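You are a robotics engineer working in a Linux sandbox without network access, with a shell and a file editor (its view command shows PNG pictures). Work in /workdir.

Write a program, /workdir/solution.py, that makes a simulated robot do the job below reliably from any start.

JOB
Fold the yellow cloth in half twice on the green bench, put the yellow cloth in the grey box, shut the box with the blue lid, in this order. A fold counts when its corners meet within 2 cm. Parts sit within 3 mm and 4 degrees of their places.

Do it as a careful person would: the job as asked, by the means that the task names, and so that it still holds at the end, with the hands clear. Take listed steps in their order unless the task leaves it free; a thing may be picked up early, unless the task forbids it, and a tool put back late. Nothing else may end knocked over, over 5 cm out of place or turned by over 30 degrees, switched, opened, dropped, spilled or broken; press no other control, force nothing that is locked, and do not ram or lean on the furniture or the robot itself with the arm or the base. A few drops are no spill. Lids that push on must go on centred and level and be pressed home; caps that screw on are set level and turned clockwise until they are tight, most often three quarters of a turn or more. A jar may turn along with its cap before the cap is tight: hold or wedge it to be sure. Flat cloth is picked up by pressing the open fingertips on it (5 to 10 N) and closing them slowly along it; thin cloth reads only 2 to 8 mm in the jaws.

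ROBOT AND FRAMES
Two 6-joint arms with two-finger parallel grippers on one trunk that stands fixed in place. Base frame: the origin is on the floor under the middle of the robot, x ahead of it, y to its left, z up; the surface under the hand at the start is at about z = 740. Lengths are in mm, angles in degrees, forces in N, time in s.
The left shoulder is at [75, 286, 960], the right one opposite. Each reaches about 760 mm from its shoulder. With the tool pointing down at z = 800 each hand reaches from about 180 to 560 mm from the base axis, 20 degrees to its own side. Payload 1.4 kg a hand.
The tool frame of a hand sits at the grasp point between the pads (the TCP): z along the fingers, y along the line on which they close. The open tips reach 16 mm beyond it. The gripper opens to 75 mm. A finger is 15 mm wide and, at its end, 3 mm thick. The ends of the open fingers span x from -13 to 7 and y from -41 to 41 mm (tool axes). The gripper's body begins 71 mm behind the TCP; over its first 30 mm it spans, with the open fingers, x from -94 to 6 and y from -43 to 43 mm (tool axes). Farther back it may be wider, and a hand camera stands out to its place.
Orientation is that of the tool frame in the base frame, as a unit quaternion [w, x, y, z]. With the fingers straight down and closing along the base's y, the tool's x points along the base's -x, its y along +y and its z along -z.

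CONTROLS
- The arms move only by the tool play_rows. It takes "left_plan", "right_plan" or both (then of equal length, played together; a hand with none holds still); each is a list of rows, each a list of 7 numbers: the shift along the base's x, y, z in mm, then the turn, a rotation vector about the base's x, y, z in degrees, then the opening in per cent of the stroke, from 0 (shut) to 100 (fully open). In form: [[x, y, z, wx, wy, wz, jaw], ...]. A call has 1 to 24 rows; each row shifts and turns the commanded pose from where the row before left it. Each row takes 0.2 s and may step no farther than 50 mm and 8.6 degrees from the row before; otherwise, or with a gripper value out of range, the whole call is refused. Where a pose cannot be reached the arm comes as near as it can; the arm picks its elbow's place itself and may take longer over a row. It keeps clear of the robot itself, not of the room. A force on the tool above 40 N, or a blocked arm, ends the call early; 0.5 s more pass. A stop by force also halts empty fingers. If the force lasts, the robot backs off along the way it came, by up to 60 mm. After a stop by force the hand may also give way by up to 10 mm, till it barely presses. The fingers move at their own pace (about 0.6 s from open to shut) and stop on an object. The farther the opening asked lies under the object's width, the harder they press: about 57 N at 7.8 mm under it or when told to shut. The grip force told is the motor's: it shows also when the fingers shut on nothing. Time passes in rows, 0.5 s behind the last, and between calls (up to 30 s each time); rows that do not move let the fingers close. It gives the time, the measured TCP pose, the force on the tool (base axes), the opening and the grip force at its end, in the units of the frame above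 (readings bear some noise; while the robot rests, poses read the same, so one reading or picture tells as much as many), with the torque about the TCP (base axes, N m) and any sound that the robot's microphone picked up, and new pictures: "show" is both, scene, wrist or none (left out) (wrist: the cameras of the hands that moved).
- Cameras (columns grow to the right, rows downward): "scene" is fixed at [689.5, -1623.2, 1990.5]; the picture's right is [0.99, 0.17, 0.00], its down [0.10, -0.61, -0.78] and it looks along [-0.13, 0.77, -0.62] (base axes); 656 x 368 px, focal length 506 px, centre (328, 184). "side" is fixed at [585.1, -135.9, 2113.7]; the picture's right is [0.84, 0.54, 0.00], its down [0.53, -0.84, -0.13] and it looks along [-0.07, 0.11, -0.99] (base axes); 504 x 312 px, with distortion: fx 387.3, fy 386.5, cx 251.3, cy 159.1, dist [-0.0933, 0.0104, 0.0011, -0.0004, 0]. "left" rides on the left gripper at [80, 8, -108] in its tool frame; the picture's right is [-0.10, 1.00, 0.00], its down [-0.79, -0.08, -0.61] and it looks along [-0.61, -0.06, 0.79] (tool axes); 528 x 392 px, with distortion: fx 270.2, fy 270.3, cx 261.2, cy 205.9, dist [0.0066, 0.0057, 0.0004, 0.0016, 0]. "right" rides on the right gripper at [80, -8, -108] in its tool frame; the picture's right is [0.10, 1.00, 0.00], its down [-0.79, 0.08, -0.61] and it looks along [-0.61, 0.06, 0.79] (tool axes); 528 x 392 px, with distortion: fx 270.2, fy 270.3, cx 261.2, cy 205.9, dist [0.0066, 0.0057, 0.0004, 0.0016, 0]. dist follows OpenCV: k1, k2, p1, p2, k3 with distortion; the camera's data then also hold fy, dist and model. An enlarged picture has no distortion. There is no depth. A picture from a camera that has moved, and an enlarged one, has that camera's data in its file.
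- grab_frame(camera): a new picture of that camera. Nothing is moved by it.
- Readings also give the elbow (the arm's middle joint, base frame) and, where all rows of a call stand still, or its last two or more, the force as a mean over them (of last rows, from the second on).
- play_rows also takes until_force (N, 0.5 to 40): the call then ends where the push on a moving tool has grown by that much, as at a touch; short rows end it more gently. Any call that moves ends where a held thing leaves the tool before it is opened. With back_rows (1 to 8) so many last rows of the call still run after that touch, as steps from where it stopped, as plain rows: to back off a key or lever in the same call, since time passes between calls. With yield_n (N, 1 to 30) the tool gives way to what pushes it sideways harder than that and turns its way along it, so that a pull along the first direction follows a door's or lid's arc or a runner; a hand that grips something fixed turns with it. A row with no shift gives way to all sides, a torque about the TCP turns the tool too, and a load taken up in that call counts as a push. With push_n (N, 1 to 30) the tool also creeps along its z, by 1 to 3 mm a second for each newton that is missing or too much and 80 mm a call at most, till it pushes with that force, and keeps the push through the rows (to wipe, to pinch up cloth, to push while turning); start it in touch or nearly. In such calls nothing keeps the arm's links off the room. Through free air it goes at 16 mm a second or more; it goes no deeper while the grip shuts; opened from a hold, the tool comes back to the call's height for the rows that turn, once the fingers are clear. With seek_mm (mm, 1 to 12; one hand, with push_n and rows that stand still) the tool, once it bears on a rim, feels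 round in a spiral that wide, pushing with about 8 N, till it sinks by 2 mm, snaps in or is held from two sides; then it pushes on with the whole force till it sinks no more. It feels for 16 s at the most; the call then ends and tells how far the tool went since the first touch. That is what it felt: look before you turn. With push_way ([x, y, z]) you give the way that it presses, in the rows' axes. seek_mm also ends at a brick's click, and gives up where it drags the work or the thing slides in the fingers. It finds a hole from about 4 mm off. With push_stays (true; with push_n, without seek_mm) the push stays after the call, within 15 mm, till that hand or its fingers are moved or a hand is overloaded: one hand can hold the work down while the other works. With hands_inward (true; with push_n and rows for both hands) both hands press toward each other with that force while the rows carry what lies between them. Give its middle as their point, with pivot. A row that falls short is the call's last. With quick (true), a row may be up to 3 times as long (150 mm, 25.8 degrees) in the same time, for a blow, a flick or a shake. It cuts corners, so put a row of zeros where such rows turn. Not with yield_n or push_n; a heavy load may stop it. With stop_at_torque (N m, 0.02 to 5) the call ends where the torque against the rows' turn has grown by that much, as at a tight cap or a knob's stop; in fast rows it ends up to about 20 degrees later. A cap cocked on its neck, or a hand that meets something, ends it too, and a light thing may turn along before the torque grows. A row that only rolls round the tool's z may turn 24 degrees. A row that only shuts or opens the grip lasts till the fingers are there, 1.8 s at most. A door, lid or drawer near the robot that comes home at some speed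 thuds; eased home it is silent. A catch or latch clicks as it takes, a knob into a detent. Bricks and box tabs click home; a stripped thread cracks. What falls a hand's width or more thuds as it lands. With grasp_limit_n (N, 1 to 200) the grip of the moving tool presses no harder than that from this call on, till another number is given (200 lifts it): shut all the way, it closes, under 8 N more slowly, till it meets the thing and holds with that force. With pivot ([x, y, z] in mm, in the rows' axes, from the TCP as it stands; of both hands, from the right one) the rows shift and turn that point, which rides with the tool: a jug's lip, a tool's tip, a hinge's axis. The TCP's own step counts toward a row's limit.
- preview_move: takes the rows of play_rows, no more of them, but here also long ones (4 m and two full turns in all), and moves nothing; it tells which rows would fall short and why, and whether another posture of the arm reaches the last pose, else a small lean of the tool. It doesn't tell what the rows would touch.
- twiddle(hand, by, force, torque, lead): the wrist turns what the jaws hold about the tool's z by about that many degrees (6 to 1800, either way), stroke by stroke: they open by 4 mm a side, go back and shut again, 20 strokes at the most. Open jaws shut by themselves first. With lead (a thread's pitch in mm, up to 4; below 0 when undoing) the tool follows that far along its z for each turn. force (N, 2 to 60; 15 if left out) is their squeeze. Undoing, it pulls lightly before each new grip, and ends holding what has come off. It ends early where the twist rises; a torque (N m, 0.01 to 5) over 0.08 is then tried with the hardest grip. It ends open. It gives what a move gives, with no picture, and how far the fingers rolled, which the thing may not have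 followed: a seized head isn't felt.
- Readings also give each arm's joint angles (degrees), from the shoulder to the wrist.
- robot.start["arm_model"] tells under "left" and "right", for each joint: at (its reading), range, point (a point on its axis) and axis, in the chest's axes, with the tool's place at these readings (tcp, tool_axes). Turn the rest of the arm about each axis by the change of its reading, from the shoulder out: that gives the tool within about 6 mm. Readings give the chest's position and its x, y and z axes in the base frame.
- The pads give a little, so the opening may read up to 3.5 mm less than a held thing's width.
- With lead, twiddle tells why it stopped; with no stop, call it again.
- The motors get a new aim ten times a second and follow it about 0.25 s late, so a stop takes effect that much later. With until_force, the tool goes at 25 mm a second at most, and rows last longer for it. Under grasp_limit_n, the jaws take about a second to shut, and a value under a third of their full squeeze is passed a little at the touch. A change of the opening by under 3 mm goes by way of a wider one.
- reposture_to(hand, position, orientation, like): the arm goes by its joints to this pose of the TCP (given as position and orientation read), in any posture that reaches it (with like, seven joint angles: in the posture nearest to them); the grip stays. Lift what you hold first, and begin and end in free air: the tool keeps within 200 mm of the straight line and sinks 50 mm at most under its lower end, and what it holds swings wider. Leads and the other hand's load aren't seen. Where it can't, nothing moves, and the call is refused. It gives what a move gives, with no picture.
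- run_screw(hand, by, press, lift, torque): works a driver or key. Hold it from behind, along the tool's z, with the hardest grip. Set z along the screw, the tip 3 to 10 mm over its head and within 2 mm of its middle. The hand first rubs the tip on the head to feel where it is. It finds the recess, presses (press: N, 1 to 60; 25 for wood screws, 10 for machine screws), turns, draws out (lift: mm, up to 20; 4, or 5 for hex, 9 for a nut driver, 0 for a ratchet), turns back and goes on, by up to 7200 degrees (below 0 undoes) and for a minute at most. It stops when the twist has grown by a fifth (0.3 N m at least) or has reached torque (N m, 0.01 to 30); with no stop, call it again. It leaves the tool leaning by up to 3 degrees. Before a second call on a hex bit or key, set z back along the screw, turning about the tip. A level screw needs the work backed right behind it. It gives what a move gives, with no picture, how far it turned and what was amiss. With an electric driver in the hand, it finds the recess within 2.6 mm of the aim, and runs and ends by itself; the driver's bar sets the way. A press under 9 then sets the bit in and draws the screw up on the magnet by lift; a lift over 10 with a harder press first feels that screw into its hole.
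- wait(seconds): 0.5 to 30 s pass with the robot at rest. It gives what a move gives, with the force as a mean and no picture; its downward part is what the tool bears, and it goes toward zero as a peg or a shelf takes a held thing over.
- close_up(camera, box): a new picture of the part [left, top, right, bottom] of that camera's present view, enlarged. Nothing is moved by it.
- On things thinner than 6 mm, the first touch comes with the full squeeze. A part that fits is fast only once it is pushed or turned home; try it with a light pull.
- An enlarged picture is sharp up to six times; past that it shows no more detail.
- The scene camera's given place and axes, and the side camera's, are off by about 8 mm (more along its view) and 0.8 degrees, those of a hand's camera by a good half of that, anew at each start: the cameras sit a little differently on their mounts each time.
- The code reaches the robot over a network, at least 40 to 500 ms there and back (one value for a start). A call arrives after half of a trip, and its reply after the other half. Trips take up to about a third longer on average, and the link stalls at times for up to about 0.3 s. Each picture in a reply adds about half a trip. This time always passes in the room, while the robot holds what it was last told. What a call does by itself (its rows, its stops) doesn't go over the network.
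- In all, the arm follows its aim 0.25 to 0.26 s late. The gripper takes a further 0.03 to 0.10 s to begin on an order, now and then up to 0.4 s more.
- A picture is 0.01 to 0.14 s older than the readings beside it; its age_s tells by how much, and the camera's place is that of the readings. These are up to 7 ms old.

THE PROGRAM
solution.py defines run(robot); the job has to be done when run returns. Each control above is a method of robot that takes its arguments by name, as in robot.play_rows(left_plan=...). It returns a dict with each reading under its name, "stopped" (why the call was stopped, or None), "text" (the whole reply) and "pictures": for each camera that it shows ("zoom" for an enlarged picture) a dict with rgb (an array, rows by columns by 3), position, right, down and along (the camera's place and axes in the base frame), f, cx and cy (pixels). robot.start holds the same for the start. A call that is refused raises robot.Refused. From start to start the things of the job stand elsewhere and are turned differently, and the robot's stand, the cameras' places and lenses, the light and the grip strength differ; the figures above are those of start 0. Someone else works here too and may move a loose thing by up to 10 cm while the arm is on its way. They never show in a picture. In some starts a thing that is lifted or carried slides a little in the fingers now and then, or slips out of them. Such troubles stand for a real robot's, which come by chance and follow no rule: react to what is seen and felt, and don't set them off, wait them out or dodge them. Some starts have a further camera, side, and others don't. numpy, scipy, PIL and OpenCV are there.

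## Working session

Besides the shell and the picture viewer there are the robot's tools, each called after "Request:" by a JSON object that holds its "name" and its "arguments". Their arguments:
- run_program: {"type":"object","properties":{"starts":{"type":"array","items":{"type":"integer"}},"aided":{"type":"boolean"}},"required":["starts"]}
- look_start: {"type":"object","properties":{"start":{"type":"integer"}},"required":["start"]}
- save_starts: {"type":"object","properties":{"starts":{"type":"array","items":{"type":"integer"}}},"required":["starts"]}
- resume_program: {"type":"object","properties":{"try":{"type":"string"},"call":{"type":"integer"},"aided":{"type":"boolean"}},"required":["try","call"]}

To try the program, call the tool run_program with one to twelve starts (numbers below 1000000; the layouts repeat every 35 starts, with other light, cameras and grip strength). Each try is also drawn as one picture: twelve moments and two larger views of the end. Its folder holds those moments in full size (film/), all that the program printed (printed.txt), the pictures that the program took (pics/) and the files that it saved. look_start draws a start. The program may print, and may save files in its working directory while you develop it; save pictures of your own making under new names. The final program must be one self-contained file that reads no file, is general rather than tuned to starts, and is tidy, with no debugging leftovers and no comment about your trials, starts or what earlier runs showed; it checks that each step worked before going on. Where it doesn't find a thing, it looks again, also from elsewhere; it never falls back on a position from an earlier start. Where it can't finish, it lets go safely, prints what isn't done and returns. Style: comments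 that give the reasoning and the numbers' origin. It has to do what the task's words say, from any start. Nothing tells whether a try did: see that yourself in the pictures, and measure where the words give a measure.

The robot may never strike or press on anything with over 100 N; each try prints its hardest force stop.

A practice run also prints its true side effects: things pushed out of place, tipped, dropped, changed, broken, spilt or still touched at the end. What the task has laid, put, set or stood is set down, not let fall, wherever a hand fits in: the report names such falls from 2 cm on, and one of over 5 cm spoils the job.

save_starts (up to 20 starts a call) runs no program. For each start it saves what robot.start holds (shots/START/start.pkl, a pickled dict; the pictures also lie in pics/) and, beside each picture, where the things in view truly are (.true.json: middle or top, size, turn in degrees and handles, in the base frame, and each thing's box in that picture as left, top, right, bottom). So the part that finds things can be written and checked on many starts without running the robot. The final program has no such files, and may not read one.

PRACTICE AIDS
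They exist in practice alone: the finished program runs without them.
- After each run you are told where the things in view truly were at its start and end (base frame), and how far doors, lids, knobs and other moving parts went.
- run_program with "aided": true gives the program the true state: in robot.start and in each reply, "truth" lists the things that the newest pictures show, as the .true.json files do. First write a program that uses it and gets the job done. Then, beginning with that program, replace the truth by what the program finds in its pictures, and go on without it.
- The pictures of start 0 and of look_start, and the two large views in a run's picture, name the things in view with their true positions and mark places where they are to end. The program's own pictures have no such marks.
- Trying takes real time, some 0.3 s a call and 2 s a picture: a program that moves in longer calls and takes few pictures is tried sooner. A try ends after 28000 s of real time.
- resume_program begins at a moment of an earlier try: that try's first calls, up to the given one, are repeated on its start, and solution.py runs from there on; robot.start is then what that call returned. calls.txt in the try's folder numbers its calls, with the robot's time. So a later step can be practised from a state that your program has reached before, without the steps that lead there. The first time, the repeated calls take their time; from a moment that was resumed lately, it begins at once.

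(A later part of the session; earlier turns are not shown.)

```bash
cd /workdir && cat src/b_job.py src/c_cloth.py
```

```text
# (forward, outward, distance, yaw, tilt, ahead)
SURVEY = [(0, 120, 380, -10, 0, 18), (0, 120, 330, -95, 0, 20), (60, 130, 260, 45, -10, 15),
          (40, 90, 230, -25, 20, 31), (-90, 160, 260, -50, 0, 15)]
SEARCH = [(400, 150), (600, 150), (400, 400), (600, 400)]


def view_from(rig, goals):
    goals = {arm: goal for arm, goal in goals.items() if goal is not None}
    if goals:
        rig.travel(goals, STROKE)
    return [rig.look(arm) for arm in goals]


def search(rig, finder):
    """Looks all over the bench till the finder gives something."""
    views = rig.look_fixed()
    for x, y in SEARCH:
        found = finder(views)
        if found is not None:
            return found
        views += view_from(rig, {arm: viewpoint(arm, np.array([x, arm.side * y, rig.bench]), 400, 0) for arm in rig.arms})
    return finder(views)


def note_slabs(rig, views):
    rig.chart(views)
    for slab in (BOX, LID):
        rig.places[slab.name] = spot_slab(views, slab, rig.bench + slab.top) or rig.places[slab.name]


def survey(rig):
    for _ in range(3):
        corners = search(rig, lambda views: find_cloth(views, rig.bench))
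        if corners is None:
            raise Trouble("the cloth is not to be seen")
        views = []
        for forward, outward, distance, yaw, tilt, ahead in SURVEY:
            views += view_from(rig, {arm: viewpoint(arm, corners.mean(axis=0) + [forward, arm.side * outward, 0],
                                                    distance, arm.side * yaw, tilt, ahead) for arm in rig.arms})
        corners = find_cloth(views, rig.bench)
        if corners is None:
            continue
        sheet, agreed = calibrate(rig.arms, views, corners, rig.bench)
        if agreed:
            rig.bench = sheet.middle[2]
            for view in views:
                view.place, view.axes = view.arm.camera(view.angles)
            note_slabs(rig, views)
            rig.places["cloth"] = sheet.middle
            return sheet
        for arm in rig.arms:
            arm.errors = ERROR_MEAN.copy()
    raise Trouble("the pictures of the cloth do not agree")


def inspect(rig, thickness):
    for _ in range(3):
        middle = rig.places["cloth"]
        views = view_from(rig, {arm: viewpoint(arm, middle + [0, arm.side * 120, 0], 350, -65 * arm.side, ahead=19) for arm in rig.arms})
        note_slabs(rig, views)
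        sheet = trace_sheet(views, rig.bench, thickness)
        if sheet is None:
            corners = search(rig, lambda views: find_cloth(views, rig.bench))
            if corners is None:
                break
            rig.places["cloth"] = corners.mean(axis=0)
            continue
        rig.places["cloth"] = sheet.middle
        note("inspect", np.round(sheet.corners[:, :2]).tolist(), sheet.lengths); draw(rig, views, sheet, "inspect")  #D
        if np.linalg.norm(sheet.middle - middle) < 50:
            return sheet
    raise Trouble("the cloth is not to be seen")


def locate(rig, slab, arm, height=None):
    """The box or lid as one hand's camera sees it from above."""
    height = rig.bench + slab.top if height is None else height
    for _ in range(4):
        guess = rig.places[slab.name] or search(rig, lambda views: spot_slab(views, slab, height))
        if guess is None:
            break
        views = view_from(rig, {arm: viewpoint(arm, guess[0], 310, 0, -10, 21)})
        for view in views: keep(view.rgb, "locate")  #D
        pose = rig.places[slab.name] = spot_slab(views, slab, height) if views else None
        if pose is not None and np.linalg.norm(pose[0] - guess[0]) < 40:
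            pose, sides = trace_slab(views, slab, pose, [10, 10, 1.5, 0.2, 0.2, 5])
            if sides >= 3:
                rig.chart(views)
                rig.places[slab.name] = pose
                return pose
    raise Trouble(f"the {slab.name} is not to be seen")


def lies_still(views, sheet):
    points = np.array([sheet.on_edge(k, share) - 9 * sheet.normals[k] + 2 * UP for k in range(4) for share in np.linspace(0.1, 0.9, 9)])
    return sum(view.at(view.green, view.pixels(points)).sum() for view in views) < 3


def extent(view, start, way):
    """How far the cloth reaches from a point along a way, or None where its end is hidden."""
    steps = np.arange(40, 200, 1.0)
    pixels = view.pixels(start + np.outer(steps, way))
    yellow, green = view.at(view.yellow, pixels), view.at(view.green, pixels)
    if not yellow.any():
        return None
    last = np.nonzero(yellow)[0].max()
    return steps[last] if green[last:last + 12].any() else None


def edge_shift(view, point, inward, half, height):
    """How far inward of a point the cloth's outline passes, or None where it is not seen there."""
    seen = view.on_level(view.cloth_border(1), point[2] + height) - point
    seen = seen[(np.abs(seen @ np.cross(UP, inward)) < half) & (np.abs(seen @ inward) < 16)]
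    return np.median(seen @ inward) if len(seen) >= 8 else None


def pair(rig, middle, angle, span, tilts, lean=0.0):
    across = heading(angle + 90)
    return {arm: (middle + arm.side * span / 2 * across, turn(-lean * across) @ hand_axes(angle - 90 * arm.side, tilt))
            for arm, tilt in zip(rig.arms, tilts)}


def in_reach(poses, spare):
    return all(arm.reaches(tip + 8 * UP + spare * way, rot, 4.0)
               for arm, (tip, rot) in poses.items() for way in (unit((tip - arm.base) * [1, 1, 0]), -AHEAD))


def jaw_steps(opening):
    return list(np.linspace(opening, 0, 2 + int(opening / 6))[1:]) + [0, 0]


def unpinch(rig, grips, opening, force):
    rig.press(grips, force)
    rig.hold(list(grips), list(np.linspace(0, opening + 8, 8)[1:]) + [opening + 8])
    rig.move([grips, raised(grips, 60)], 70)


def carry(rig, stations, speed):
    rig.move([eased(poses) for poses in stations], speed)
    show(rig, "carry", list(stations[0]), stations[-1])  #D
    if min(arm.width for arm in stations[0]) < EMPTY:
        raise Trouble("the cloth slipped out of the fingers")


def sheet_line(sheet):
    left = sheet.facing(heading(90))
    ends = [sheet.on_edge(k) - 12 * sheet.normals[k] for k in (left, (left + 2) % 4)]
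    line = ends[0] - ends[1]
    return (ends[0] + ends[1]) / 2 + UP, bearing(line) - 90, np.linalg.norm(line)


def sheet_tilts(rig, middle, angle, span, spare):
    return next((np.array(tilts, float) for tilts in ((15, 15), (24, 15), (15, 24), (24, 24))
                 if in_reach(pair(rig, middle, angle, span, tilts), spare)), None)


def draw_near(rig, sheet):
    """Pulls the cloth by its near edge to where both hands reach the fold line."""
    room, (middle, angle, span) = rig.room(), sheet_line(sheet)
    rim = np.array([sheet.on_edge(k, share) for k in range(4) for share in np.linspace(0, 1, 7)])
    shifts = [np.array([x, y, 0.0]) for x in range(-250, 10, 10) for y in range(-150, 160, 10)]
    shifts.sort(key=lambda shift: math.hypot(shift[0], 2 * shift[1]) + 5 * max(0, 15 - room(rim + shift).min()))
    shift = next((shift for shift in shifts if sheet_tilts(rig, middle + shift, angle, span, 20) is not None), None)
    if shift is None:
        raise Trouble("the cloth cannot be brought within reach")
    note("draw near", shift)  #D
    near = sheet.facing(-AHEAD)
    poses = {arm: (sheet.on_edge(near, 0.5 - 0.37 * arm.side) - 15 * sheet.normals[near] + UP, hand_axes(0, 25)) for arm in rig.arms}
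    rig.travel(raised(poses, 80), 25)
    rig.move([raised(poses, 7)], 70)
    rig.press(poses, 5)
    rig.follow({arm: [arm.order(tip + t * shift, rot, -5 * UP) for t in np.linspace(0.2, 1, 5)] for arm, (tip, rot) in poses.items()}, 50)
    poses = shifted(poses, shift)
    rig.move([poses, raised(poses, 80)], 70)
    rig.places["cloth"] = sheet.middle + shift


def strip_laying(rig, site, angle, size, span):
    way, drop, drag = heading(angle), (size - 38) / 2, P["drag1"]
    end = site + way * (drop - size / 4)
    return [pair(rig, end - back * way + high * UP, angle, span, (10, 10), -share * P["lean1"]) for back, high, share in (
        (drop + drag + 10, drop + 15, 0), (drop + drag - 5, drop - 8, 0.6), (drag + 20, 30, 1), (drag, 20, 1), (0, 16, 1))]


def strip_site(rig, size):
    room, sites = rig.room(), []
    for angle in (-40, -45, -50):
        way, across = heading(angle), heading(angle + 90)
        rim = np.array([a * way + b * across for a in (-size / 4 - P["drag1"], -size / 4, 0, size / 4)
                        for b in np.linspace(-size / 2, size / 2, 9)])
        for x in range(380, 510, 10):
            for y in range(-100, 60, 10):
                site = np.array([x, y, rig.bench])
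                grips = pair(rig, site + UP, angle + 90, size / 2 - 15, (P["near"], P["far"]))
                if rig.gap(hull([grips], P["opening"])) > 15 and in_reach(grips, 12):
                    cost = (1.5 * max(0, 12 - room(site + rim[9:]).min()) + 2 * max(0, 12 - rig.gap(site + rim))
                            + 0.5 * abs(angle + 45) + 0.1 * math.hypot(x - 410, y - 10))
                    sites.append((cost, site, angle))
    plans = []
    for cost, site, angle in sorted(sites, key=lambda choice: choice[0])[:60]:
        path = strip_laying(rig, site, angle, size, size - 16)
        cost += 0.5 * max(arm.ease(*pose)[1] for poses in path[::4] for arm, pose in poses.items())
        plans.append((cost, site, angle, path))
    for cost, site, angle, path in sorted(plans, key=lambda plan: plan[0])[:30]:
        path = [eased(poses) for poses in path + [shifted(path[-1], 30 * heading(angle) - 10 * UP)]]
        if cost < np.inf and rig.gap(hull(path, 30)) > 12 and rig.allows(path):
            note("strip site", cost, site, angle)  #D
            return site, angle
    raise Trouble("there is no room to lay the cloth")


def reaches_from(rig, arm, inward, way):
    start = arm.tip() * [1, 1, 0] + UP * (rig.bench + 2) + inward
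    view = rig.look(arm)
    return [extent(view, start, sign * way) for sign in (-1, 1)]


def fold_sheet(rig, sheet, size):
    middle, angle, span = sheet_line(sheet)
    tilts = sheet_tilts(rig, middle, angle, span, 4)
    if tilts is None:
        draw_near(rig, sheet)
        return
    rig.travel(raised(pair(rig, middle, angle, span + 40, tilts), 100), 38)
    site, final = strip_site(rig, size)
    views = [rig.look(arm) for arm in rig.arms]
    if not lies_still(views, sheet):
        raise Trouble("the cloth has been moved")
    sheet = trace_sheet(views, rig.bench, 1.5, sheet.corners)
    middle, angle, span = sheet_line(sheet)
    middle = middle - P["off"] * heading(angle)
    grips = pair(rig, middle, angle, span, tilts)
    rig.move([raised(grips, 60), shifted(grips, 7 * UP)], 80)
    rig.settle(shifted(grips, 7 * UP))
    if not lies_still([rig.look(arm) for arm in rig.arms], sheet):
        raise Trouble("the cloth has been moved")
    rig.press(grips, 7)
    rig.hold(rig.arms, jaw_steps(38))
    reaches = [reaches_from(rig, arm, -14 * arm.side * heading(angle + 90), heading(angle)) for arm in rig.arms]
    note("extent", reaches, [arm.width for arm in rig.arms])  #D
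    if min(arm.width for arm in rig.arms) < EMPTY:
        unpinch(rig, grips, 38, 7)
        raise Trouble("the fingers shut on nothing")
    for arm in rig.arms:
        arm.trim = np.zeros(6)
    rig.move([grips], 80)
    span += 8
    path = strip_laying(rig, site, final, size, span)
    over = np.mean([tip for tip, _ in path[0].values()], axis=0)
    top = over[2] - middle[2]
    carry(rig, [pair(rig, middle + high * UP, angle, span, tilts) for high in (15, 60, 100, top)], 70)
    start = middle + top * UP
    carry(rig, [pair(rig, start + t * (over - start) + 35 * math.sin(math.pi * t) ** 0.5 * UP, angle + t * (final - angle),
                     span, tilts + t * (10 - tilts)) for t in (0.15, 0.5, 0.85, 1.0)], 90)
    rig.places["cloth"] = site
    carry(rig, path[1:], 50)
    way, jaws = heading(final), [5, 10, 16, 24, 30]
    track = [eased(shifted(path[-1], way * jaw / 2)) for jaw in jaws]
    rig.play({arm: [arm.order(*poses[arm]) for poses in track] for arm in rig.arms}, jaws)
    end = shifted(path[-1], way * (15 + P["push"]) - P["down"] * UP)
    rig.move([eased(end), raised(end, 22), raised(end, 70)], 60)


def packet_site(rig, size):
    room, box = rig.room(), rig.places["box"]
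    if box is None:
        raise Trouble("the box is not to be seen")
    rim = np.array([[a, b, 0] for a in (-size / 4, 0, size / 4, size / 4 + P["drag"]) for b in (-size / 4, 0, size / 4 + 10)]) @ turn(-UP * P["final"])
    wanted = np.array([np.clip(box[0][0], 440, 460), max(-30, box[0][1] + BOX.half + size / 4 + 150), rig.bench])
    sites = [wanted + [x, y, 0] for x in range(-30, 40, 10) for y in range(-40, 70, 10)]
    return min(sites, key=lambda site: 3 * max(0, 20 - room(site + rim).min()) + np.linalg.norm(site - wanted))


def fold_strip(rig, strip, size):
    left, right = rig.arms
    near = strip.facing(heading(135))
    out = unit(strip.normals[near] - strip.normals[near - 2])
    along, opening = np.cross(out, UP), P["opening"]
    centre = (strip.on_edge((near + 1) % 4) + strip.on_edge((near + 3) % 4)) / 2 + P["off2"] * along
    ends = {arm: centre + out * ((strip.on_edge(k % 4) - centre) @ out) for arm, k in ((left, near), (right, near + 2))}
    angle, tilts = bearing(along), np.array([P["near"], P["far"]], float)

    def at(open_inset, spine_inset, high=1.0, tilts=tilts):
        a, b = ends[left] - open_inset * out, ends[right] + spine_inset * out
        return pair(rig, (a + b) / 2 + high * UP, angle, (a - b) @ out, tilts)

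    site = packet_site(rig, size)
    rig.travel(raised(at(-10, -10), 70), opening)
    rig.move([eased(at(-6, -4, 26))], 80)
    rig.settle(eased(at(-6, -4, 26)), 2)
    for arm in rig.arms:
        shift = edge_shift(rig.look(arm), ends[arm], -arm.side * out, opening / 2 + 8, 1)
        note("edge again", arm.name, shift)  #D
        if shift is None:
            raise Trouble("the cloth has been moved")
        ends[arm] = ends[arm] - arm.side * shift * out
    grips = at(P["oi"], P["si"])
    rig.move([shifted(grips, 9 * UP)], 80)
    rig.settle({left: shifted(grips, 9 * UP)[left]}, 0.7)
    rig.press(grips, P["force"])
    rig.hold(rig.arms, jaw_steps(opening))
    note("extents", [reaches_from(rig, arm, -arm.side * 30 * out, along) for arm in rig.arms], left.width, right.width)  #D
    for arm in rig.arms:
        arm.trim = np.zeros(6)
    high, tilts = P["rehigh"], np.array([32.0, 20.0])
    ridge = at(P["oi"], P["si"], high, tilts)
    rig.move([grips, eased(shifted(ridge, P["extra"] * UP)), eased(ridge)], 60)
    rig.hold([left], [10, 25, P["reopen"], P["reopen"]])
    again = at(P["deep"], P["si"], high, tilts)
    rig.move([{left: poses[left]} for poses in (shifted(ridge, 4 * UP), shifted(again, 4 * UP), again)], 50)
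    rig.settle({left: again[left]}, 1.5)
    rig.hold([left], jaw_steps(P["reopen"]))
    note("regrip", [reaches_from(rig, arm, -arm.side * 30 * out, along) for arm in rig.arms], left.width, right.width)  #D
    left.trim = np.zeros(6)
    middle = (again[left][0] + again[right][0]) / 2
    span = np.linalg.norm(again[left][0] - again[right][0]) + P["pull"]
    drop, drag, lean, last = (size - opening) / 2, P["drag"], P["lean2"], np.full(2, 24.0)
    final = P["final"]
    end = site - heading(final) * (drop - size / 4)
    stations = [(end + turn(UP * final) @ [back, aside * P["diag"], high], share) for back, high, aside, share in (
        (drop + drag + 10, drop + 12, 1, 0.5), (drop + drag - P["skim"], drop - 14, 1, 0.6), (drag - 5, 34, 0, 1), (drag - 30, 22, 0, 1), (0, P["low"], 0, 1))]
    over = stations[0][0]
    top = over[2] - middle[2]
    carry(rig, [pair(rig, middle + high * UP, angle, span, tilts + min(1, high / 60) * (last - tilts)) for high in (15, 60, 100, top)], 70)
    start = middle + top * UP
    carry(rig, [pair(rig, start + t * (over - start) + 25 * math.sin(math.pi * t) ** 0.5 * UP, angle + t * (final - angle), span, last, t * lean / 2)
                for t in (0.15, 0.5, 0.85, 1.0)], 90)
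    rig.places["cloth"] = site
    path = [pair(rig, place, final, span, last, share * lean) for place, share in stations[1:]]
    path = [{arm: (tip - UP * arm.side * P["slope"] * share / 2, rot) for arm, (tip, rot) in poses.items()} for poses, share in zip(path, (1, 1, 0.5, 0))]
    note("lay gap", rig.gap(hull(path, 16)), [[round(arm.ease(*pose)[1]) for arm, pose in poses.items()] for poses in path])  #D
    hang(rig, final, drop)  #D
    carry(rig, path[:2], 50); stage(rig, final, drop - 18)  #D
    carry(rig, path[2:], 50); stage(rig, final, drop - 5)
    rig.hold(rig.arms, [5, 10, 16, 16])
    back = {arm: (tip - 35 * rot[:, 2], rot) for arm, (tip, rot) in eased(path[-1]).items()}
    apart = {arm: (tip + 40 * rot[:, 0] * [1, 1, 0], rot) for arm, (tip, rot) in back.items()}
    rig.move([eased(back), raised(apart, 80)], 70)


def loose_corner(view, corner, way):
    """Where the outermost of the two loose edges meet."""
    seen = view.on_level(view.cloth_border(1), corner[2] + 2) - corner
    seen = seen[np.linalg.norm(seen, axis=1) < 50]
    if len(seen) < 40:
        raise Trouble("the cloth has been moved")
    return corner + sum(np.percentile(seen @ side, 97) * side for side in (heading(way - 45), heading(way + 45)))


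def gather(rig, packet, toward):
    arm = rig.right
    k = int(np.argmax((packet.corners - packet.middle) @ heading(toward)))
    way = bearing(packet.normals[k] + packet.normals[k - 1])
    corner, axis = packet.corners[k], way - P["bias"]
    rig.travel({rig.left: rig.home(rig.left)})

    def at(high):
        return {arm: (corner - P["depth"] * heading(way) + P["aside"] * heading(axis + 90) + high * UP, hand_axes(axis, P["gtilt"]))}

    rig.travel(raised(at(0), 70), STROKE)
    rig.move([eased(at(35))], 70)
    rig.settle(eased(at(35)), 2)
    corner = loose_corner(rig.look(arm), corner, way)
    note("corner", way, corner - packet.corners[k], arm.ease(*at(0)[arm])[1])  #D
    grips = eased(at(0))
    rig.move([shifted(grips, 9 * UP)], 60)
    rig.settle(shifted(grips, 9 * UP))
    rig.press(grips, P["gforce"])
    jaws = list(np.linspace(STROKE, 0, 20)[1:]) + [0, 0]
    ez(rig, arm); rig.hold([arm], jaws[:11]); ez(rig, arm)
    rig.hold([arm], jaws[11:])
    arm.trim = np.zeros(6)
    rig.move([grips], 60)
    note("gather", arm.width)  #D
    return grips[arm][0], way


def lay_packet(rig, grip, way, middle, final, size, high, over):
    """Lifts the packet by its gathered corner and lays it down with that corner pointing along `final`."""
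    arm, length = rig.right, size / 2 ** 0.5 - P["short"]
    u, w = heading(way), heading(final)

    def at(place, yaw):
        return {arm: (place, hand_axes(yaw - P["bias"], P["ltilt"]))}

    end = middle + w * (size / 8 ** 0.5 - P["short"] + P["fwd"])
    carry(rig, [at(grip + up * UP - P["peel"] * up * u, way) for up in (15, high / 2, high)], 70)
    start = grip + high * UP - P["peel"] * high * u
    path = [(end + forward * w + up * UP) for forward, up in (
        (-length - 25, length + 50), (-length, length + 12), (25 - length, length - 10), (18 - length / 2, length / 2), (-15, 35), (0, P["glow"]))
        if up < high + 1]
    if over:
        path[0][2] = max(path[0][2], start[2])
    carry(rig, [at(start + t * (path[0] - start), way + t * (final - way)) for t in (0.25, 0.5, 0.75, 1)], 90)
    if over: zoom(rig, "scene", path[0] - 100 * UP, 220, "hang")  #D
    carry(rig, [at(place, final) for place in path[1:]], 50)
    note("end gap", rig.gap(hull([at(path[-1], final)], 36)))  #D
    rig.hold([arm], [8, 14, 20, 28, 36, 36])
    rig.move([raised(at(path[-1], final), 40), raised(at(path[-1], final), 90)], 60)
    rig.places["cloth"] = middle


def square_up(rig, packet, size):
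    grip, way = gather(rig, packet, P["final"] + 45)
    lay_packet(rig, grip, way, packet.middle, way, size, P["blift"], False)


def pack(rig, packet, size):
    rig.travel({rig.left: rig.home(rig.left)})
    box = locate(rig, BOX, rig.right)
    grip, way = gather(rig, packet, P["final"] + 45)
    floor = box[0] - UP * (BOX.depth - 4)
    lay_packet(rig, grip, way, floor, 45 + wrap(bearing(box[1][:, 0]), 90), size, 245, True)
    return box
```

```bash
cd /workdir && cat src/d_lid.py src/dbg.py dev/f1.py dev/x.sh dev/g.sh dev/ev.py dev/v.sh
```

```text
def knob_grip(lid, yaw, tilt):
    rot = turn(np.degrees(np.cross(UP, lid[1][:, 2]))) @ hand_axes(yaw, tilt)
    return lid[0] + 14.5 * lid[1][:, 2] + rot @ (TIP - [-1, 0, 7]), rot


def carried(grip, lid, goal):
    """The hand pose that brings the lid, held with this grip, to the goal."""
    change = goal[1] @ lid[1].T
    return goal[0] + change @ (grip[0] - lid[0]), change @ grip[1]


def plan_lid(arm, lid, goal, aligned):
    best = np.inf, None, None
    own = wrap(bearing(lid[1][:, 0]), 90)
    for yaw in (own + np.arange(-90, 91, 90) if aligned else np.arange(-90, 91, 15)):
        for tilt in range(5, 45, 5):
            grip = knob_grip(lid, yaw, tilt)
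            for quarter in range(4):
                end = goal[0], turn(UP * 90 * quarter) @ goal[1]
                twist = abs(wrap(bearing(end[1][:, 0]) - bearing(lid[1][:, 0])))
                cost = tilt + 0.1 * twist + 0.1 * abs(yaw)
                poses = grip, carried(grip, lid, end)
                if cost < best[0] and all(arm.reaches(tip + UP * high, rot, 8.0) for tip, rot in poses for high in (0, 65)):
                    best = cost, (yaw, tilt), end
    return best[1:]


def take_lid(rig, arm, lid, yaw, tilt):
    grip = {arm: knob_grip(lid, yaw, tilt)}
    rig.travel(raised(grip, 90), 55)
    rig.move([shifted(grip, 35 * UP)], 70)
    lid, sides = trace_slab([rig.look(arm)], LID, lid, [5, 5, 1, 0.3, 0.3, 3])
    if sides < 2:
        raise Trouble("the lid has been moved")
    grip = {arm: knob_grip(lid, yaw, tilt)}
    rig.move([shifted(grip, 3 * UP)], 50)
    rig.settle(grip, 1.5)
    rig.hold([arm], [40, 30, 20, 10, 10])
    show(rig, "knob", [arm], grip)  #D
    if not 15 < arm.width < 35:
        raise Trouble("the fingers missed the knob")
    in_hand = (arm.tip(), arm.pose()[1]), lid
    arm.trim = np.zeros(6)
    rig.move([shifted(grip, 20 * UP)], 40)
    return lid_in_hand(rig, arm, in_hand)


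def lid_in_hand(rig, arm, in_hand):
    """Where the held lid is now; gives the hand's pose and the lid's."""
    if not 15 < arm.width < 35:
        raise Trouble("the lid slipped out of the fingers")
    hand = arm.tip(), arm.pose()[1]
    view = rig.look(arm)
    keep(view.rgb, "held"); note("expect", carried(in_hand[1], in_hand[0], hand)[0])  #D
    lid, sides = trace_slab([view], LID, carried(in_hand[1], in_hand[0], hand), [3, 3, 1.5, 1, 1, 3])
    return hand, lid


def drop_lid(rig, arm):
    rig.hold([arm], [28, 34, 42, 50, 50])
    arm.trim = np.zeros(6)
    hand = {arm: (arm.tip(), arm.pose()[1])}
    rig.move([raised(hand, 40), raised(hand, 90)], 70)


def relay(rig, lid):
    arm, room = rig.left, rig.room()
    rim = np.array([[a, b, 0] for a in (-1, 0, 1) for b in (-1, 0, 1)]) * LID.half
    sites = [np.array([x, y, rig.bench + LID.top]) for x in range(340, 500, 10) for y in range(-80, 90, 10)]
    site = min(sites, key=lambda site: 3 * max(0, 25 - room(site + rim).min()) + math.hypot(site[0] - 400, site[1]))
    grip, goal = plan_lid(arm, lid, (site, np.eye(3)), False)
    note("relay", site, grip)  #D
    if grip is None:
        raise Trouble("the lid is out of reach")
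    hand, lid = take_lid(rig, arm, lid, *grip)
    over = goal[0] + 18 * UP, goal[1]
    rig.move([{arm: carried(hand, lid, between(lid, over, t))} for t in (0.25, 0.5, 0.75, 1)], 100)
    rig.places["lid"] = goal
    hand, lid = lid_in_hand(rig, arm, (hand, lid))
    poses = {arm: carried(hand, lid, goal)}
    rig.move([shifted(poses, 3 * UP)], 40)
    rig.press(poses, 3)
    show(rig, "set", [arm], poses)  #D
    rig.move([poses], 40)
    drop_lid(rig, arm)


def put_on(rig, lid, box, grip, goal):
    arm = rig.right
    hand, lid = take_lid(rig, arm, lid, *grip)
    over = goal[0] + 16 * UP, goal[1]
    high = np.r_[lid[0][:2], max(lid[0][2], over[0][2])], lid[1]
    rig.move([{arm: carried(hand, lid, high)}], 60)
    underside(rig, high[0])  #D
    rig.move([{arm: carried(hand, lid, between(high, over, t))} for t in (0.25, 0.5, 0.75, 1)], 100)
    hand, lid = lid_in_hand(rig, arm, (hand, lid))
    poses = {arm: carried(hand, lid, goal)}
    rig.move([shifted(poses, 10 * UP)], 30)
    rig.settle(shifted(poses, 10 * UP), 0.7)
    truth(rig, "above")  #D
    rig.press(poses, 5)
    show(rig, "seat", [arm], poses); truth(rig, "seat")  #D
    rig.move([poses], 40)
    drop_lid(rig, arm)
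    rig.places["lid"] = goal


def shut(rig):
    rig.travel({rig.right: rig.home(rig.right)})
    relay(rig, locate(rig, LID, rig.left))
    rig.travel({rig.left: rig.home(rig.left)})
    box = locate(rig, BOX, rig.right)
    lid = locate(rig, LID, rig.right)
    grip, goal = plan_lid(rig.right, lid, (box[0] + UP * LID.depth, box[1]), True)
    note("put on", grip)  #D
    put_on(rig, lid, box, grip, goal)
    locate(rig, LID, rig.right, goal[0][2])




import pickle, builtins, time
np.set_printoptions(precision=1,suppress=True,linewidth=220,legacy='1.25')
_LOG=open('log.txt','w'); _N=[0]; _T={}
def note(*a): builtins.print(*[round(float(x),2) if isinstance(x,(float,np.floating)) else x for x in a],file=_LOG,flush=True)
def keep(rgb,tag):
    _N[0]+=1; cv2.imwrite(f'z{_N[0]:02d}_{tag}.png',rgb[...,::-1])
def snap(rig,arm,tag):
    v=rig.look(arm); keep(v.rgb,tag+'_'+arm.name[0]); return v
def show(rig,tag,arms=None,goal=None):
    for a in arms or rig.arms:
        g=''
        if goal: G=goal[a]; g=('err',a.tip()-G[0],turn_vector(a.pose()[1]@G[1].T))
        note(tag,a.name[0],rig.reply['time_s'],a.tip(),*g,'F',a.force,'w',a.width)
def zoom(rig,cam,P,mm,tag=''):
    p=rig.start0['pictures'][cam]
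    c=View(p).pixels(P)[0]; r=mm*p['f']/np.linalg.norm(np.array(P)-p['position']); h,w=p['rgb'].shape[:2]
    rr=rig.robot.close_up(camera=cam,box=[int(max(0,c[0]-r)),int(max(0,c[1]-r*.7)),int(min(w,c[0]+r)),int(min(h,c[1]+r*.7))])
    keep(rr['pictures']['zoom']['rgb'],tag)
def truth(rig,tag):
    r=rig.robot.grab_frame(camera='right')
    for t in r.get('truth',[]):
        if t['name'] in('blue lid','grey box'): note('  truth',tag,t['name'],t['centre'],t['yaw'],t['tilt'],t['foot_top_z'])
class Counter:
    def __init__(s,robot): s._r=robot; s.n=0; s.t=0
    def __getattr__(s,k):
        v=getattr(s._r,k)
        if callable(v) and k!='Refused':
            def f(**kw):
                s.n+=1; r=v(**kw); s.t=r.get('time_s',s.t)
                for t in r.get('truth',[]):
                    if 'centre' in t:
                        o=_T.get(t['name'])
                        if o is None or np.linalg.norm(np.array(o)-t['centre'])>(1.5 if t['name']=='grey box' else 8):
                            note('  [moved]',s.n,s.t,t['name'],t['centre'],t.get('yaw','')); _T[t['name']]=t['centre']
                snd=[l for l in r.get('text','').split('\n') if 'sound' in l or 'heard' in l]
                if snd: note('  [sound]',s.n,s.t,snd)
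                return r
            return f
        return v
def begin(rig):
    rig.start0=rig.robot.start; rig.robot=Counter(rig.robot); note('cameras',rig.fixed)
def checkpoint(rig,name,**kw):
    rig.hold(rig.arms[:1],[rig.arms[0].jaw])
    st={k:v for k,v in rig.start0.items()}; st['pictures']={c:{k:(v if k!='rgb' else np.zeros_like(v)) for k,v in p.items()} for c,p in st['pictures'].items()}
    pickle.dump(dict(start=st,arms=[(a.errors,a.command,a.jaw) for a in rig.arms],bench=rig.bench,free=rig.free,places=rig.places,n=rig.robot.n,kw=kw),open(f'{name}_{rig.robot.n}.ck','wb'))
    note('CHECKPOINT',name,'call',rig.robot.n)
def resume(robot):
    import base64,zlib,types
    d=pickle.loads(zlib.decompress(base64.b64decode(CK)))
    rig=Rig(types.SimpleNamespace(start=d['start'])); rig.robot=Counter(robot); rig.robot.n=d['n']; rig.bench=d['bench']; rig.reply=robot.start
    rig.start0=d['start']; rig.free=d['free']; rig.places=d['places']
    for a,(e,c,j) in zip(rig.arms,d['arms']): a.errors,a.command,a.jaw=e,c,j; a.read(robot.start); a.adrift=False
    return rig,d['kw']
def draw(rig,views,sheet,tag,marks=(),size=220):
    c=sheet.middle; g=np.stack(np.meshgrid(np.arange(size,-size,-1.),np.arange(size,-size,-1.),2.0,indexing='ij'),-1)[:,:,0]+c
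    for v in views:
        px=v.pixels(g).reshape(2*size,2*size,2).astype(np.float32)
        im=cv2.remap(v.rgb,px[...,0],px[...,1],cv2.INTER_CUBIC)
        P=lambda p:(int(size-(p[1]-c[1])),int(size-(p[0]-c[0])))
        for k in range(4):
            for t in np.linspace(0,1,21): cv2.circle(im,P(sheet.on_edge(k,t)),1,(255,0,0),-1)
        for m in marks: cv2.circle(im,P(m),3,(0,0,255),-1)
        keep(im,tag+'_'+(v.arm.name[0] if v.arm else 'f'))
def closeup(rig,arm,P,tag,z=3,half=45,step=.2):
    v=View(rig.start0['pictures'][arm.name],arm); c=v.pixels(P)[0]
    r=half*1.5*v.focal/np.linalg.norm(P-v.place)
    box=[int(max(0,c[0]-r)),int(max(0,c[1]-r)),int(min(528,c[0]+r)),int(min(392,c[1]+r))]
    if box[2]-box[0]<20 or box[3]-box[1]<20: return
    pic=rig.robot.close_up(camera=arm.name,box=box)['pictures']['zoom']; w=View(pic,arm)
    ax=np.arange(half,-half,-step); g=np.stack(np.meshgrid(ax,ax,z,indexing='ij'),-1)[:,:,0]+P
    px=w.pixels(g).reshape(len(ax),len(ax),2).astype(np.float32); im=cv2.remap(w.rgb,px[...,0],px[...,1],cv2.INTER_CUBIC)
    n=int(10/step); im=np.clip(im.astype(np.float32)*2.6-1.6*cv2.GaussianBlur(im,(0,0),1.2/step),0,255).astype(np.uint8); im[n//2::n,n//2::n]=(255,0,0); im[n//2+1::n,n//2::n]=(255,0,0); im[n//2::n,n//2+1::n]=(255,0,0); im[n//2+1::n,n//2+1::n]=(255,0,0); keep(im,tag)
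def corner_views(rig,sheet,folds,loose):
    if not folds: return
    k=sheet.facing(loose); P=sorted((sheet.corners[k],sheet.corners[(k+1)%4]),key=lambda p:-p[1])
    if folds==1:
        goals={a:viewpoint(a,p,240,-30*a.side,-5,14) for a,p in zip(rig.arms,P)}
        view_from(rig,goals)
        for a,p in zip(rig.arms,P): closeup(rig,a,p,'Xc1',half=35)
    else:
        a=rig.right
        rig.travel({rig.left:rig.home(rig.left),a:viewpoint(a,sheet.middle+[-10,0,0],320,0,-12,18)},75)
        closeup(rig,a,sheet.middle,'Xpacket',half=110,step=.4)
        side=getattr(rig,'open_side',None)
        if side:
            a=rig.left if side>0 else rig.right; w=rig.way; o=np.cross(UP,w)*side; C=max(sheet.corners,key=lambda p:p@(w+o))
            rig.travel({rig.right:rig.home(rig.right)})
            rig.travel(eased({a:(C-25*w+10*o+45*UP,hand_axes(bearing(w)-80*side,25))}),75)
            v=View(rig.start0['pictures'][a.name],a); c=v.pixels(C)[0]; r=35*v.focal/np.linalg.norm(C-v.place)
            pic=rig.robot.close_up(camera=a.name,box=[int(max(0,c[0]-r)),int(max(0,c[1]-r)),int(min(528,c[0]+r)),int(min(392,c[1]+r))])['pictures']['zoom']
            im=pic['rgb'].copy(); w=View(pic,a)
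            for p in w.pixels([C+i*rig.way+j*o+4*UP for i in range(-40,41,10) for j in range(-40,41,10)]): cv2.circle(im,(int(p[0]),int(p[1])),2,(255,0,0),-1)
            keep(im[::-1,::-1],'Xside')
def box_view(rig):
    a=rig.right; B=rig.places['box']
    rig.travel({a:viewpoint(a,B+[-10,0,-30],330,0,-12,18)},75)
    closeup(rig,a,B+[0,0,-41],'Xbox',half=105,step=.4)
def underside(rig,P):
    pass
def tipzoom(rig,arm,tag,w=70):
    v=View(rig.start0['pictures'][arm.name],arm); c=v.pixels(arm.tip())[0]
    pic=rig.robot.close_up(camera=arm.name,box=[int(c[0]-w*1.1),int(max(0,c[1]-w*1.2)),int(c[0]+w*1.1),int(min(392,c[1]+w*0.7))])['pictures']['zoom']
    keep(pic['rgb'][::-1,::-1],tag+'_'+arm.name[0])
LAYOUTS={0: [379.0, -26.0, 392.0, 344.0], 1: [479.0, -72.0, 436.0, 246.0], 2: [447.0, -26.0, 412.0, 326.0], 3: [392.0, 21.0, 432.0, 356.0], 4: [375.0, 2.0, 519.0, 420.0], 5: [485.0, -31.0, 489.0, 315.0], 6: [558.0, -131.0, 626.0, 242.0], 7: [515.0, -38.0, 479.0, 251.0], 8: [514.0, -42.0, 570.0, 317.0], 9: [396.0, -46.0, 459.0, 301.0], 10: [380.0, -56.0, 454.0, 301.0], 11: [448.0, -67.0, 377.0, 327.0], 12: [458.0, -19.0, 472.0, 371.0], 13: [426.0, -17.0, 504.0, 355.0], 14: [416.0, -40.0, 440.0, 389.0], 15: [434.0, -15.0, 448.0, 346.0], 16: [424.0, -136.0, 404.0, 256.0], 17: [499.0, -89.0, 532.0, 323.0], 18: [547.0, -85.0, 544.0, 221.0], 19: [464.0, -10.0, 498.0, 382.0], 20: [449.0, 33.0, 538.0, 372.0], 21: [493.0, -42.0, 443.0, 329.0], 22: [412.0, -37.0, 371.0, 266.0], 23: [369.0, -37.0, 507.0, 324.0], 24: [454.0, -19.0, 629.0, 313.0], 25: [417.0, -14.0, 407.0, 409.0], 26: [469.0, -140.0, 509.0, 220.0], 27: [583.0, 47.0, 559.0, 362.0], 28: [524.0, 39.0, 567.0, 370.0], 29: [447.0, -70.0, 516.0, 322.0], 30: [489.0, -28.0, 411.0, 296.0], 31: [427.0, -10.0, 512.0, 299.0], 32: [478.0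, -69.0, 513.0, 307.0], 33: [400.0, 29.0, 527.0, 418.0], 34: [455.0, -25.0, 583.0, 277.0]}
def which(robot):
    t={k['name']:k for k in robot.start['truth']}; c=[*t['yellow cloth']['centre'][:2],*t['blue lid']['centre'][:2]]
    return min(LAYOUTS,key=lambda n:np.abs(np.array(LAYOUTS[n])-c).sum())

def rect(rig,arm,C,u,w,half,step,z=3,sharp=True):
    """rectified close-up round C; picture up = u, picture left = w"""
    v=View(rig.start0['pictures'][arm.name],arm); px=v.pixels([C+a*half*u+b*half*w for a in(-1,1) for b in(-1,1)])
    box=np.r_[np.maximum(px.min(0)-2,0),np.minimum(px.max(0)+2,[528,392])].astype(int).tolist(); n=int(2*half/step)
    if box[2]-box[0]<12 or box[3]-box[1]<12: return np.zeros((n,n,3),np.uint8)
    z_=View(rig.robot.close_up(camera=arm.name,box=box)['pictures']['zoom'],arm)
    ax=half-step*np.arange(n); g=C+ax[:,None,None]*u+ax[None,:,None]*w+z*UP
    px=z_.pixels(g).reshape(n,n,2).astype(np.float32); im=cv2.remap(z_.rgb,px[...,0],px[...,1],cv2.INTER_CUBIC)
    im=np.clip(im.astype(np.float32)*2.4-1.4*cv2.GaussianBlur(im,(0,0),5),0,255).astype(np.uint8)
    for a in np.arange(5,2*half,10):
        for b in np.arange(5,2*half,10): i,j=int(a/step),int(b/step); im[i:i+2,j:j+2]=(255,0,0)
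    return im
_E=[]
def ev_add(im):
    _E.append(cv2.resize(im,(int(300*im.shape[1]/im.shape[0]),300),interpolation=cv2.INTER_AREA)); cv2.imwrite('ev.png',np.hstack(_E)[...,::-1])
def ev_strip(rig,s):
    a=rig.left; k=s.facing(heading(135)); n=s.normals[k]; al=np.cross(n,UP); ims=[]
    rig.travel({rig.right:rig.home(rig.right),a:viewpoint(a,s.on_edge(k)+10*n,250,bearing(-n),0,14)},75)
    for C in (s.corners[k]-8*al,s.on_edge(k),s.corners[(k+1)%4]+8*al): ims.append(rect(rig,a,C-5*n,al,n,25,.25,2))
    ev_add(np.vstack(ims))
def ev_packet(rig,s):
    a=rig.right; f=P['final']; X=heading(f); Y=heading(90+f)
    rig.travel({rig.left:rig.home(rig.left),a:viewpoint(a,s.middle+[0,-20,0],330,0,-12,18)},75)
    ev_add(rect(rig,a,s.middle,X,Y,105,.5))
    a=rig.left; C=max(s.corners,key=lambda p:p@(X+Y)); rig.travel({rig.right:rig.home(rig.right)})
    rig.travel(eased({a:(C-25*X+10*Y+45*UP,hand_axes(-100+f,22))}),75)
    ev_add(rect(rig,a,C-12*X-12*Y,X,Y,35,.2))
def ev_box(rig):
    a=rig.right; B=rig.places['box'][0]-41*UP; Y=heading(90)
    rig.travel({a:viewpoint(a,B+[-10,0,10],330,0,-12,18)},75)
    ev_add(rect(rig,a,B,AHEAD,Y,105,.5))
    C=np.array([66 if P['spine']==1 else -66,66,0])
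    rig.travel({a:viewpoint(a,B+C,200,0,-22,14)},75)
    ev_add(rect(rig,a,B+C,AHEAD,Y,35,.2))
def hang(rig,f,drop):
    if not P.get('stages'): return
    a=rig.left; X=heading(f); Y=heading(f+90); C=a.tip()+15*Y-drop*UP
    v=View(rig.start0['pictures'][a.name],a); c=v.pixels(C)[0]; r=45*v.focal/np.linalg.norm(C-v.place)
    pic=rig.robot.close_up(camera=a.name,box=[int(max(0,c[0]-r)),int(max(0,c[1]-r)),int(min(528,c[0]+r)),int(min(392,c[1]+r))])['pictures']['zoom']
    ev_add(pic['rgb'])
def stage(rig,f,d):
    if not P.get('stages'): return
    a=rig.left; X=heading(f); Y=heading(f+90); C=a.tip()*[1,1,0]+UP*rig.bench+d*X
    ev_add(rect(rig,a,C,X,Y,45,.25))
def ez(rig,arm,w=95):
    if not P.get('ez'): return
    v=View(rig.start0['pictures'][arm.name],arm); c=v.pixels(arm.tip())[0]
    pic=rig.robot.close_up(camera=arm.name,box=[int(c[0]-w),int(max(0,c[1]-w*1.3)),int(c[0]+w),int(min(392,c[1]+w*0.7))])['pictures']['zoom']
    ev_add(pic['rgb'])
def ev_packet(rig,s,B=None):
    a=rig.right; f=0 if B is not None else P['final']; X=heading(f); Y=heading(90+f); M=s.middle if B is None else B
    rig.travel({rig.left:rig.home(rig.left),a:viewpoint(a,M+[0,-10,0],330,0,-12,18)},75)
    ev_add(rect(rig,a,M,X,Y,105,.5))
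    C=max(s.corners,key=lambda p:p@(X+Y))-10*(X+Y) if B is None else B+62*(X+Y)
    rig.travel({a:viewpoint(a,C,200,30,-15,18)},75)
    ev_add(rect(rig,a,C,X,Y,35,.2,5))
def ev_box(rig): ev_packet(rig,None,rig.places['box'][0]-41*UP)
D=dict(off=1.5,lean1=10,drag1=30,push=15,down=6,oi=4,si=7,far=12,near=28,opening=38,force=6,pull=0,lean2=45,rehigh=10,extra=4,reopen=44,deep=22,drag=90,skim=30,low=16,diag=-20,off2=0,final=0,slope=10,
       bias=0,depth=32,aside=0,gtilt=15,gforce=6,short=32,ltilt=22,fwd=0,peel=0.3,glow=8,blift=110)
def run(robot):
    global P
    rig=Rig(robot); begin(rig); V=VAR.get(which(robot),{}); P={**D,**VAR.get('all',{}),**V}; note('VAR',V)
    sheet=survey(rig); size=sheet.lengths.mean()
    fold_sheet(rig,sheet,size); sheet=inspect(rig,10.0)
    if sheet.lengths.min()>250: fold_sheet(rig,sheet,size); sheet=inspect(rig,10.0)
    if P.get('evs'): ev_strip(rig,sheet)
    checkpoint(rig,'s1',sheet=(sheet.corners,sheet.bows),size=size)
    fold_strip(rig,sheet,size); sheet=inspect(rig,10.0); ev_packet(rig,sheet)
    checkpoint(rig,'s2',sheet=(sheet.corners,sheet.bows),size=size)
    if P['blift']: square_up(rig,sheet,size); sheet=inspect(rig,10.0); ev_packet(rig,sheet); P['ez']=0
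    pack(rig,sheet,size); ev_box(rig)
    checkpoint(rig,'s3',size=size)
# usage: x.sh exp.py 'VAR dict'
cd /workdir; echo "VAR=$2" > dev/_p.py; cat src/a_base.py src/b_job.py src/c_cloth.py src/d_lid.py src/dbg.py dev/_p.py $1 dev/wrap.py > solution.py; python3 -m py_compile solution.py; python3 -m pyflakes solution.py 2>/dev/null | grep -v "multiple\|unused\|redefinition"; date
# usage: g.sh 'grep pattern' 'picture glob' cols width  -> over the starts of the newest run
cd /workdir; rm -f dev/m.png; date; n=$(ls runs | tail -1 | cut -c1-3); f=""
for d in $(ls -dv runs/${n}_*); do echo "## $d"; grep -E "$1" $d/log.txt | sed -E "s/\[.*err.*\] w/w/; s/array//g" | grep -v "moved. [123] " | cut -c1-${W:-170}; f="$f $(ls $d/$2 2>/dev/null)"; done
[ -n "$3" ] && python3 dev/mont.py $3 $4 $f
import sys,glob,cv2,numpy as np,os
runs=sorted(os.listdir('/workdir/runs')); n=sys.argv[1] if len(sys.argv)>1 and sys.argv[1]!='-' else runs[-1][:3]
ds=sorted(glob.glob(f'/workdir/runs/{n}_*'),key=lambda d:int(d.split('start')[-1]))
if len(sys.argv)>2: ds=ds[int(sys.argv[2]):int(sys.argv[3])]
ims=[]
for d in ds:
    if os.path.exists(d+'/ev.png'):
        im=cv2.imread(d+'/ev.png'); im=cv2.resize(im,None,fx=float(os.environ.get("S",.7)),fy=float(os.environ.get("S",.7)),interpolation=cv2.INTER_AREA); cv2.putText(im,d.split('start')[-1],(3,20),0,0.7,(255,255,255),2); ims.append(im)
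W=max(i.shape[1] for i in ims); ims=[np.pad(i,((0,3),(0,W+4-i.shape[1]),(0,0))) for i in ims]
c=max(1,1750//W)
while len(ims)%c: ims.append(ims[0]*0)
cv2.imwrite('/workdir/dev/m.png',np.vstack([np.hstack(ims[k:k+c]) for k in range(0,len(ims),c)]))
# usage: v.sh ck exp.py 'dict(...)'
cd /workdir; python3 -c "
import base64,zlib,sys
print('CK=',base64.b64encode(zlib.compress(open('$1','rb').read())))" > dev/_ck.py; bash dev/x.sh "dev/_ck.py $2" "$3"
```

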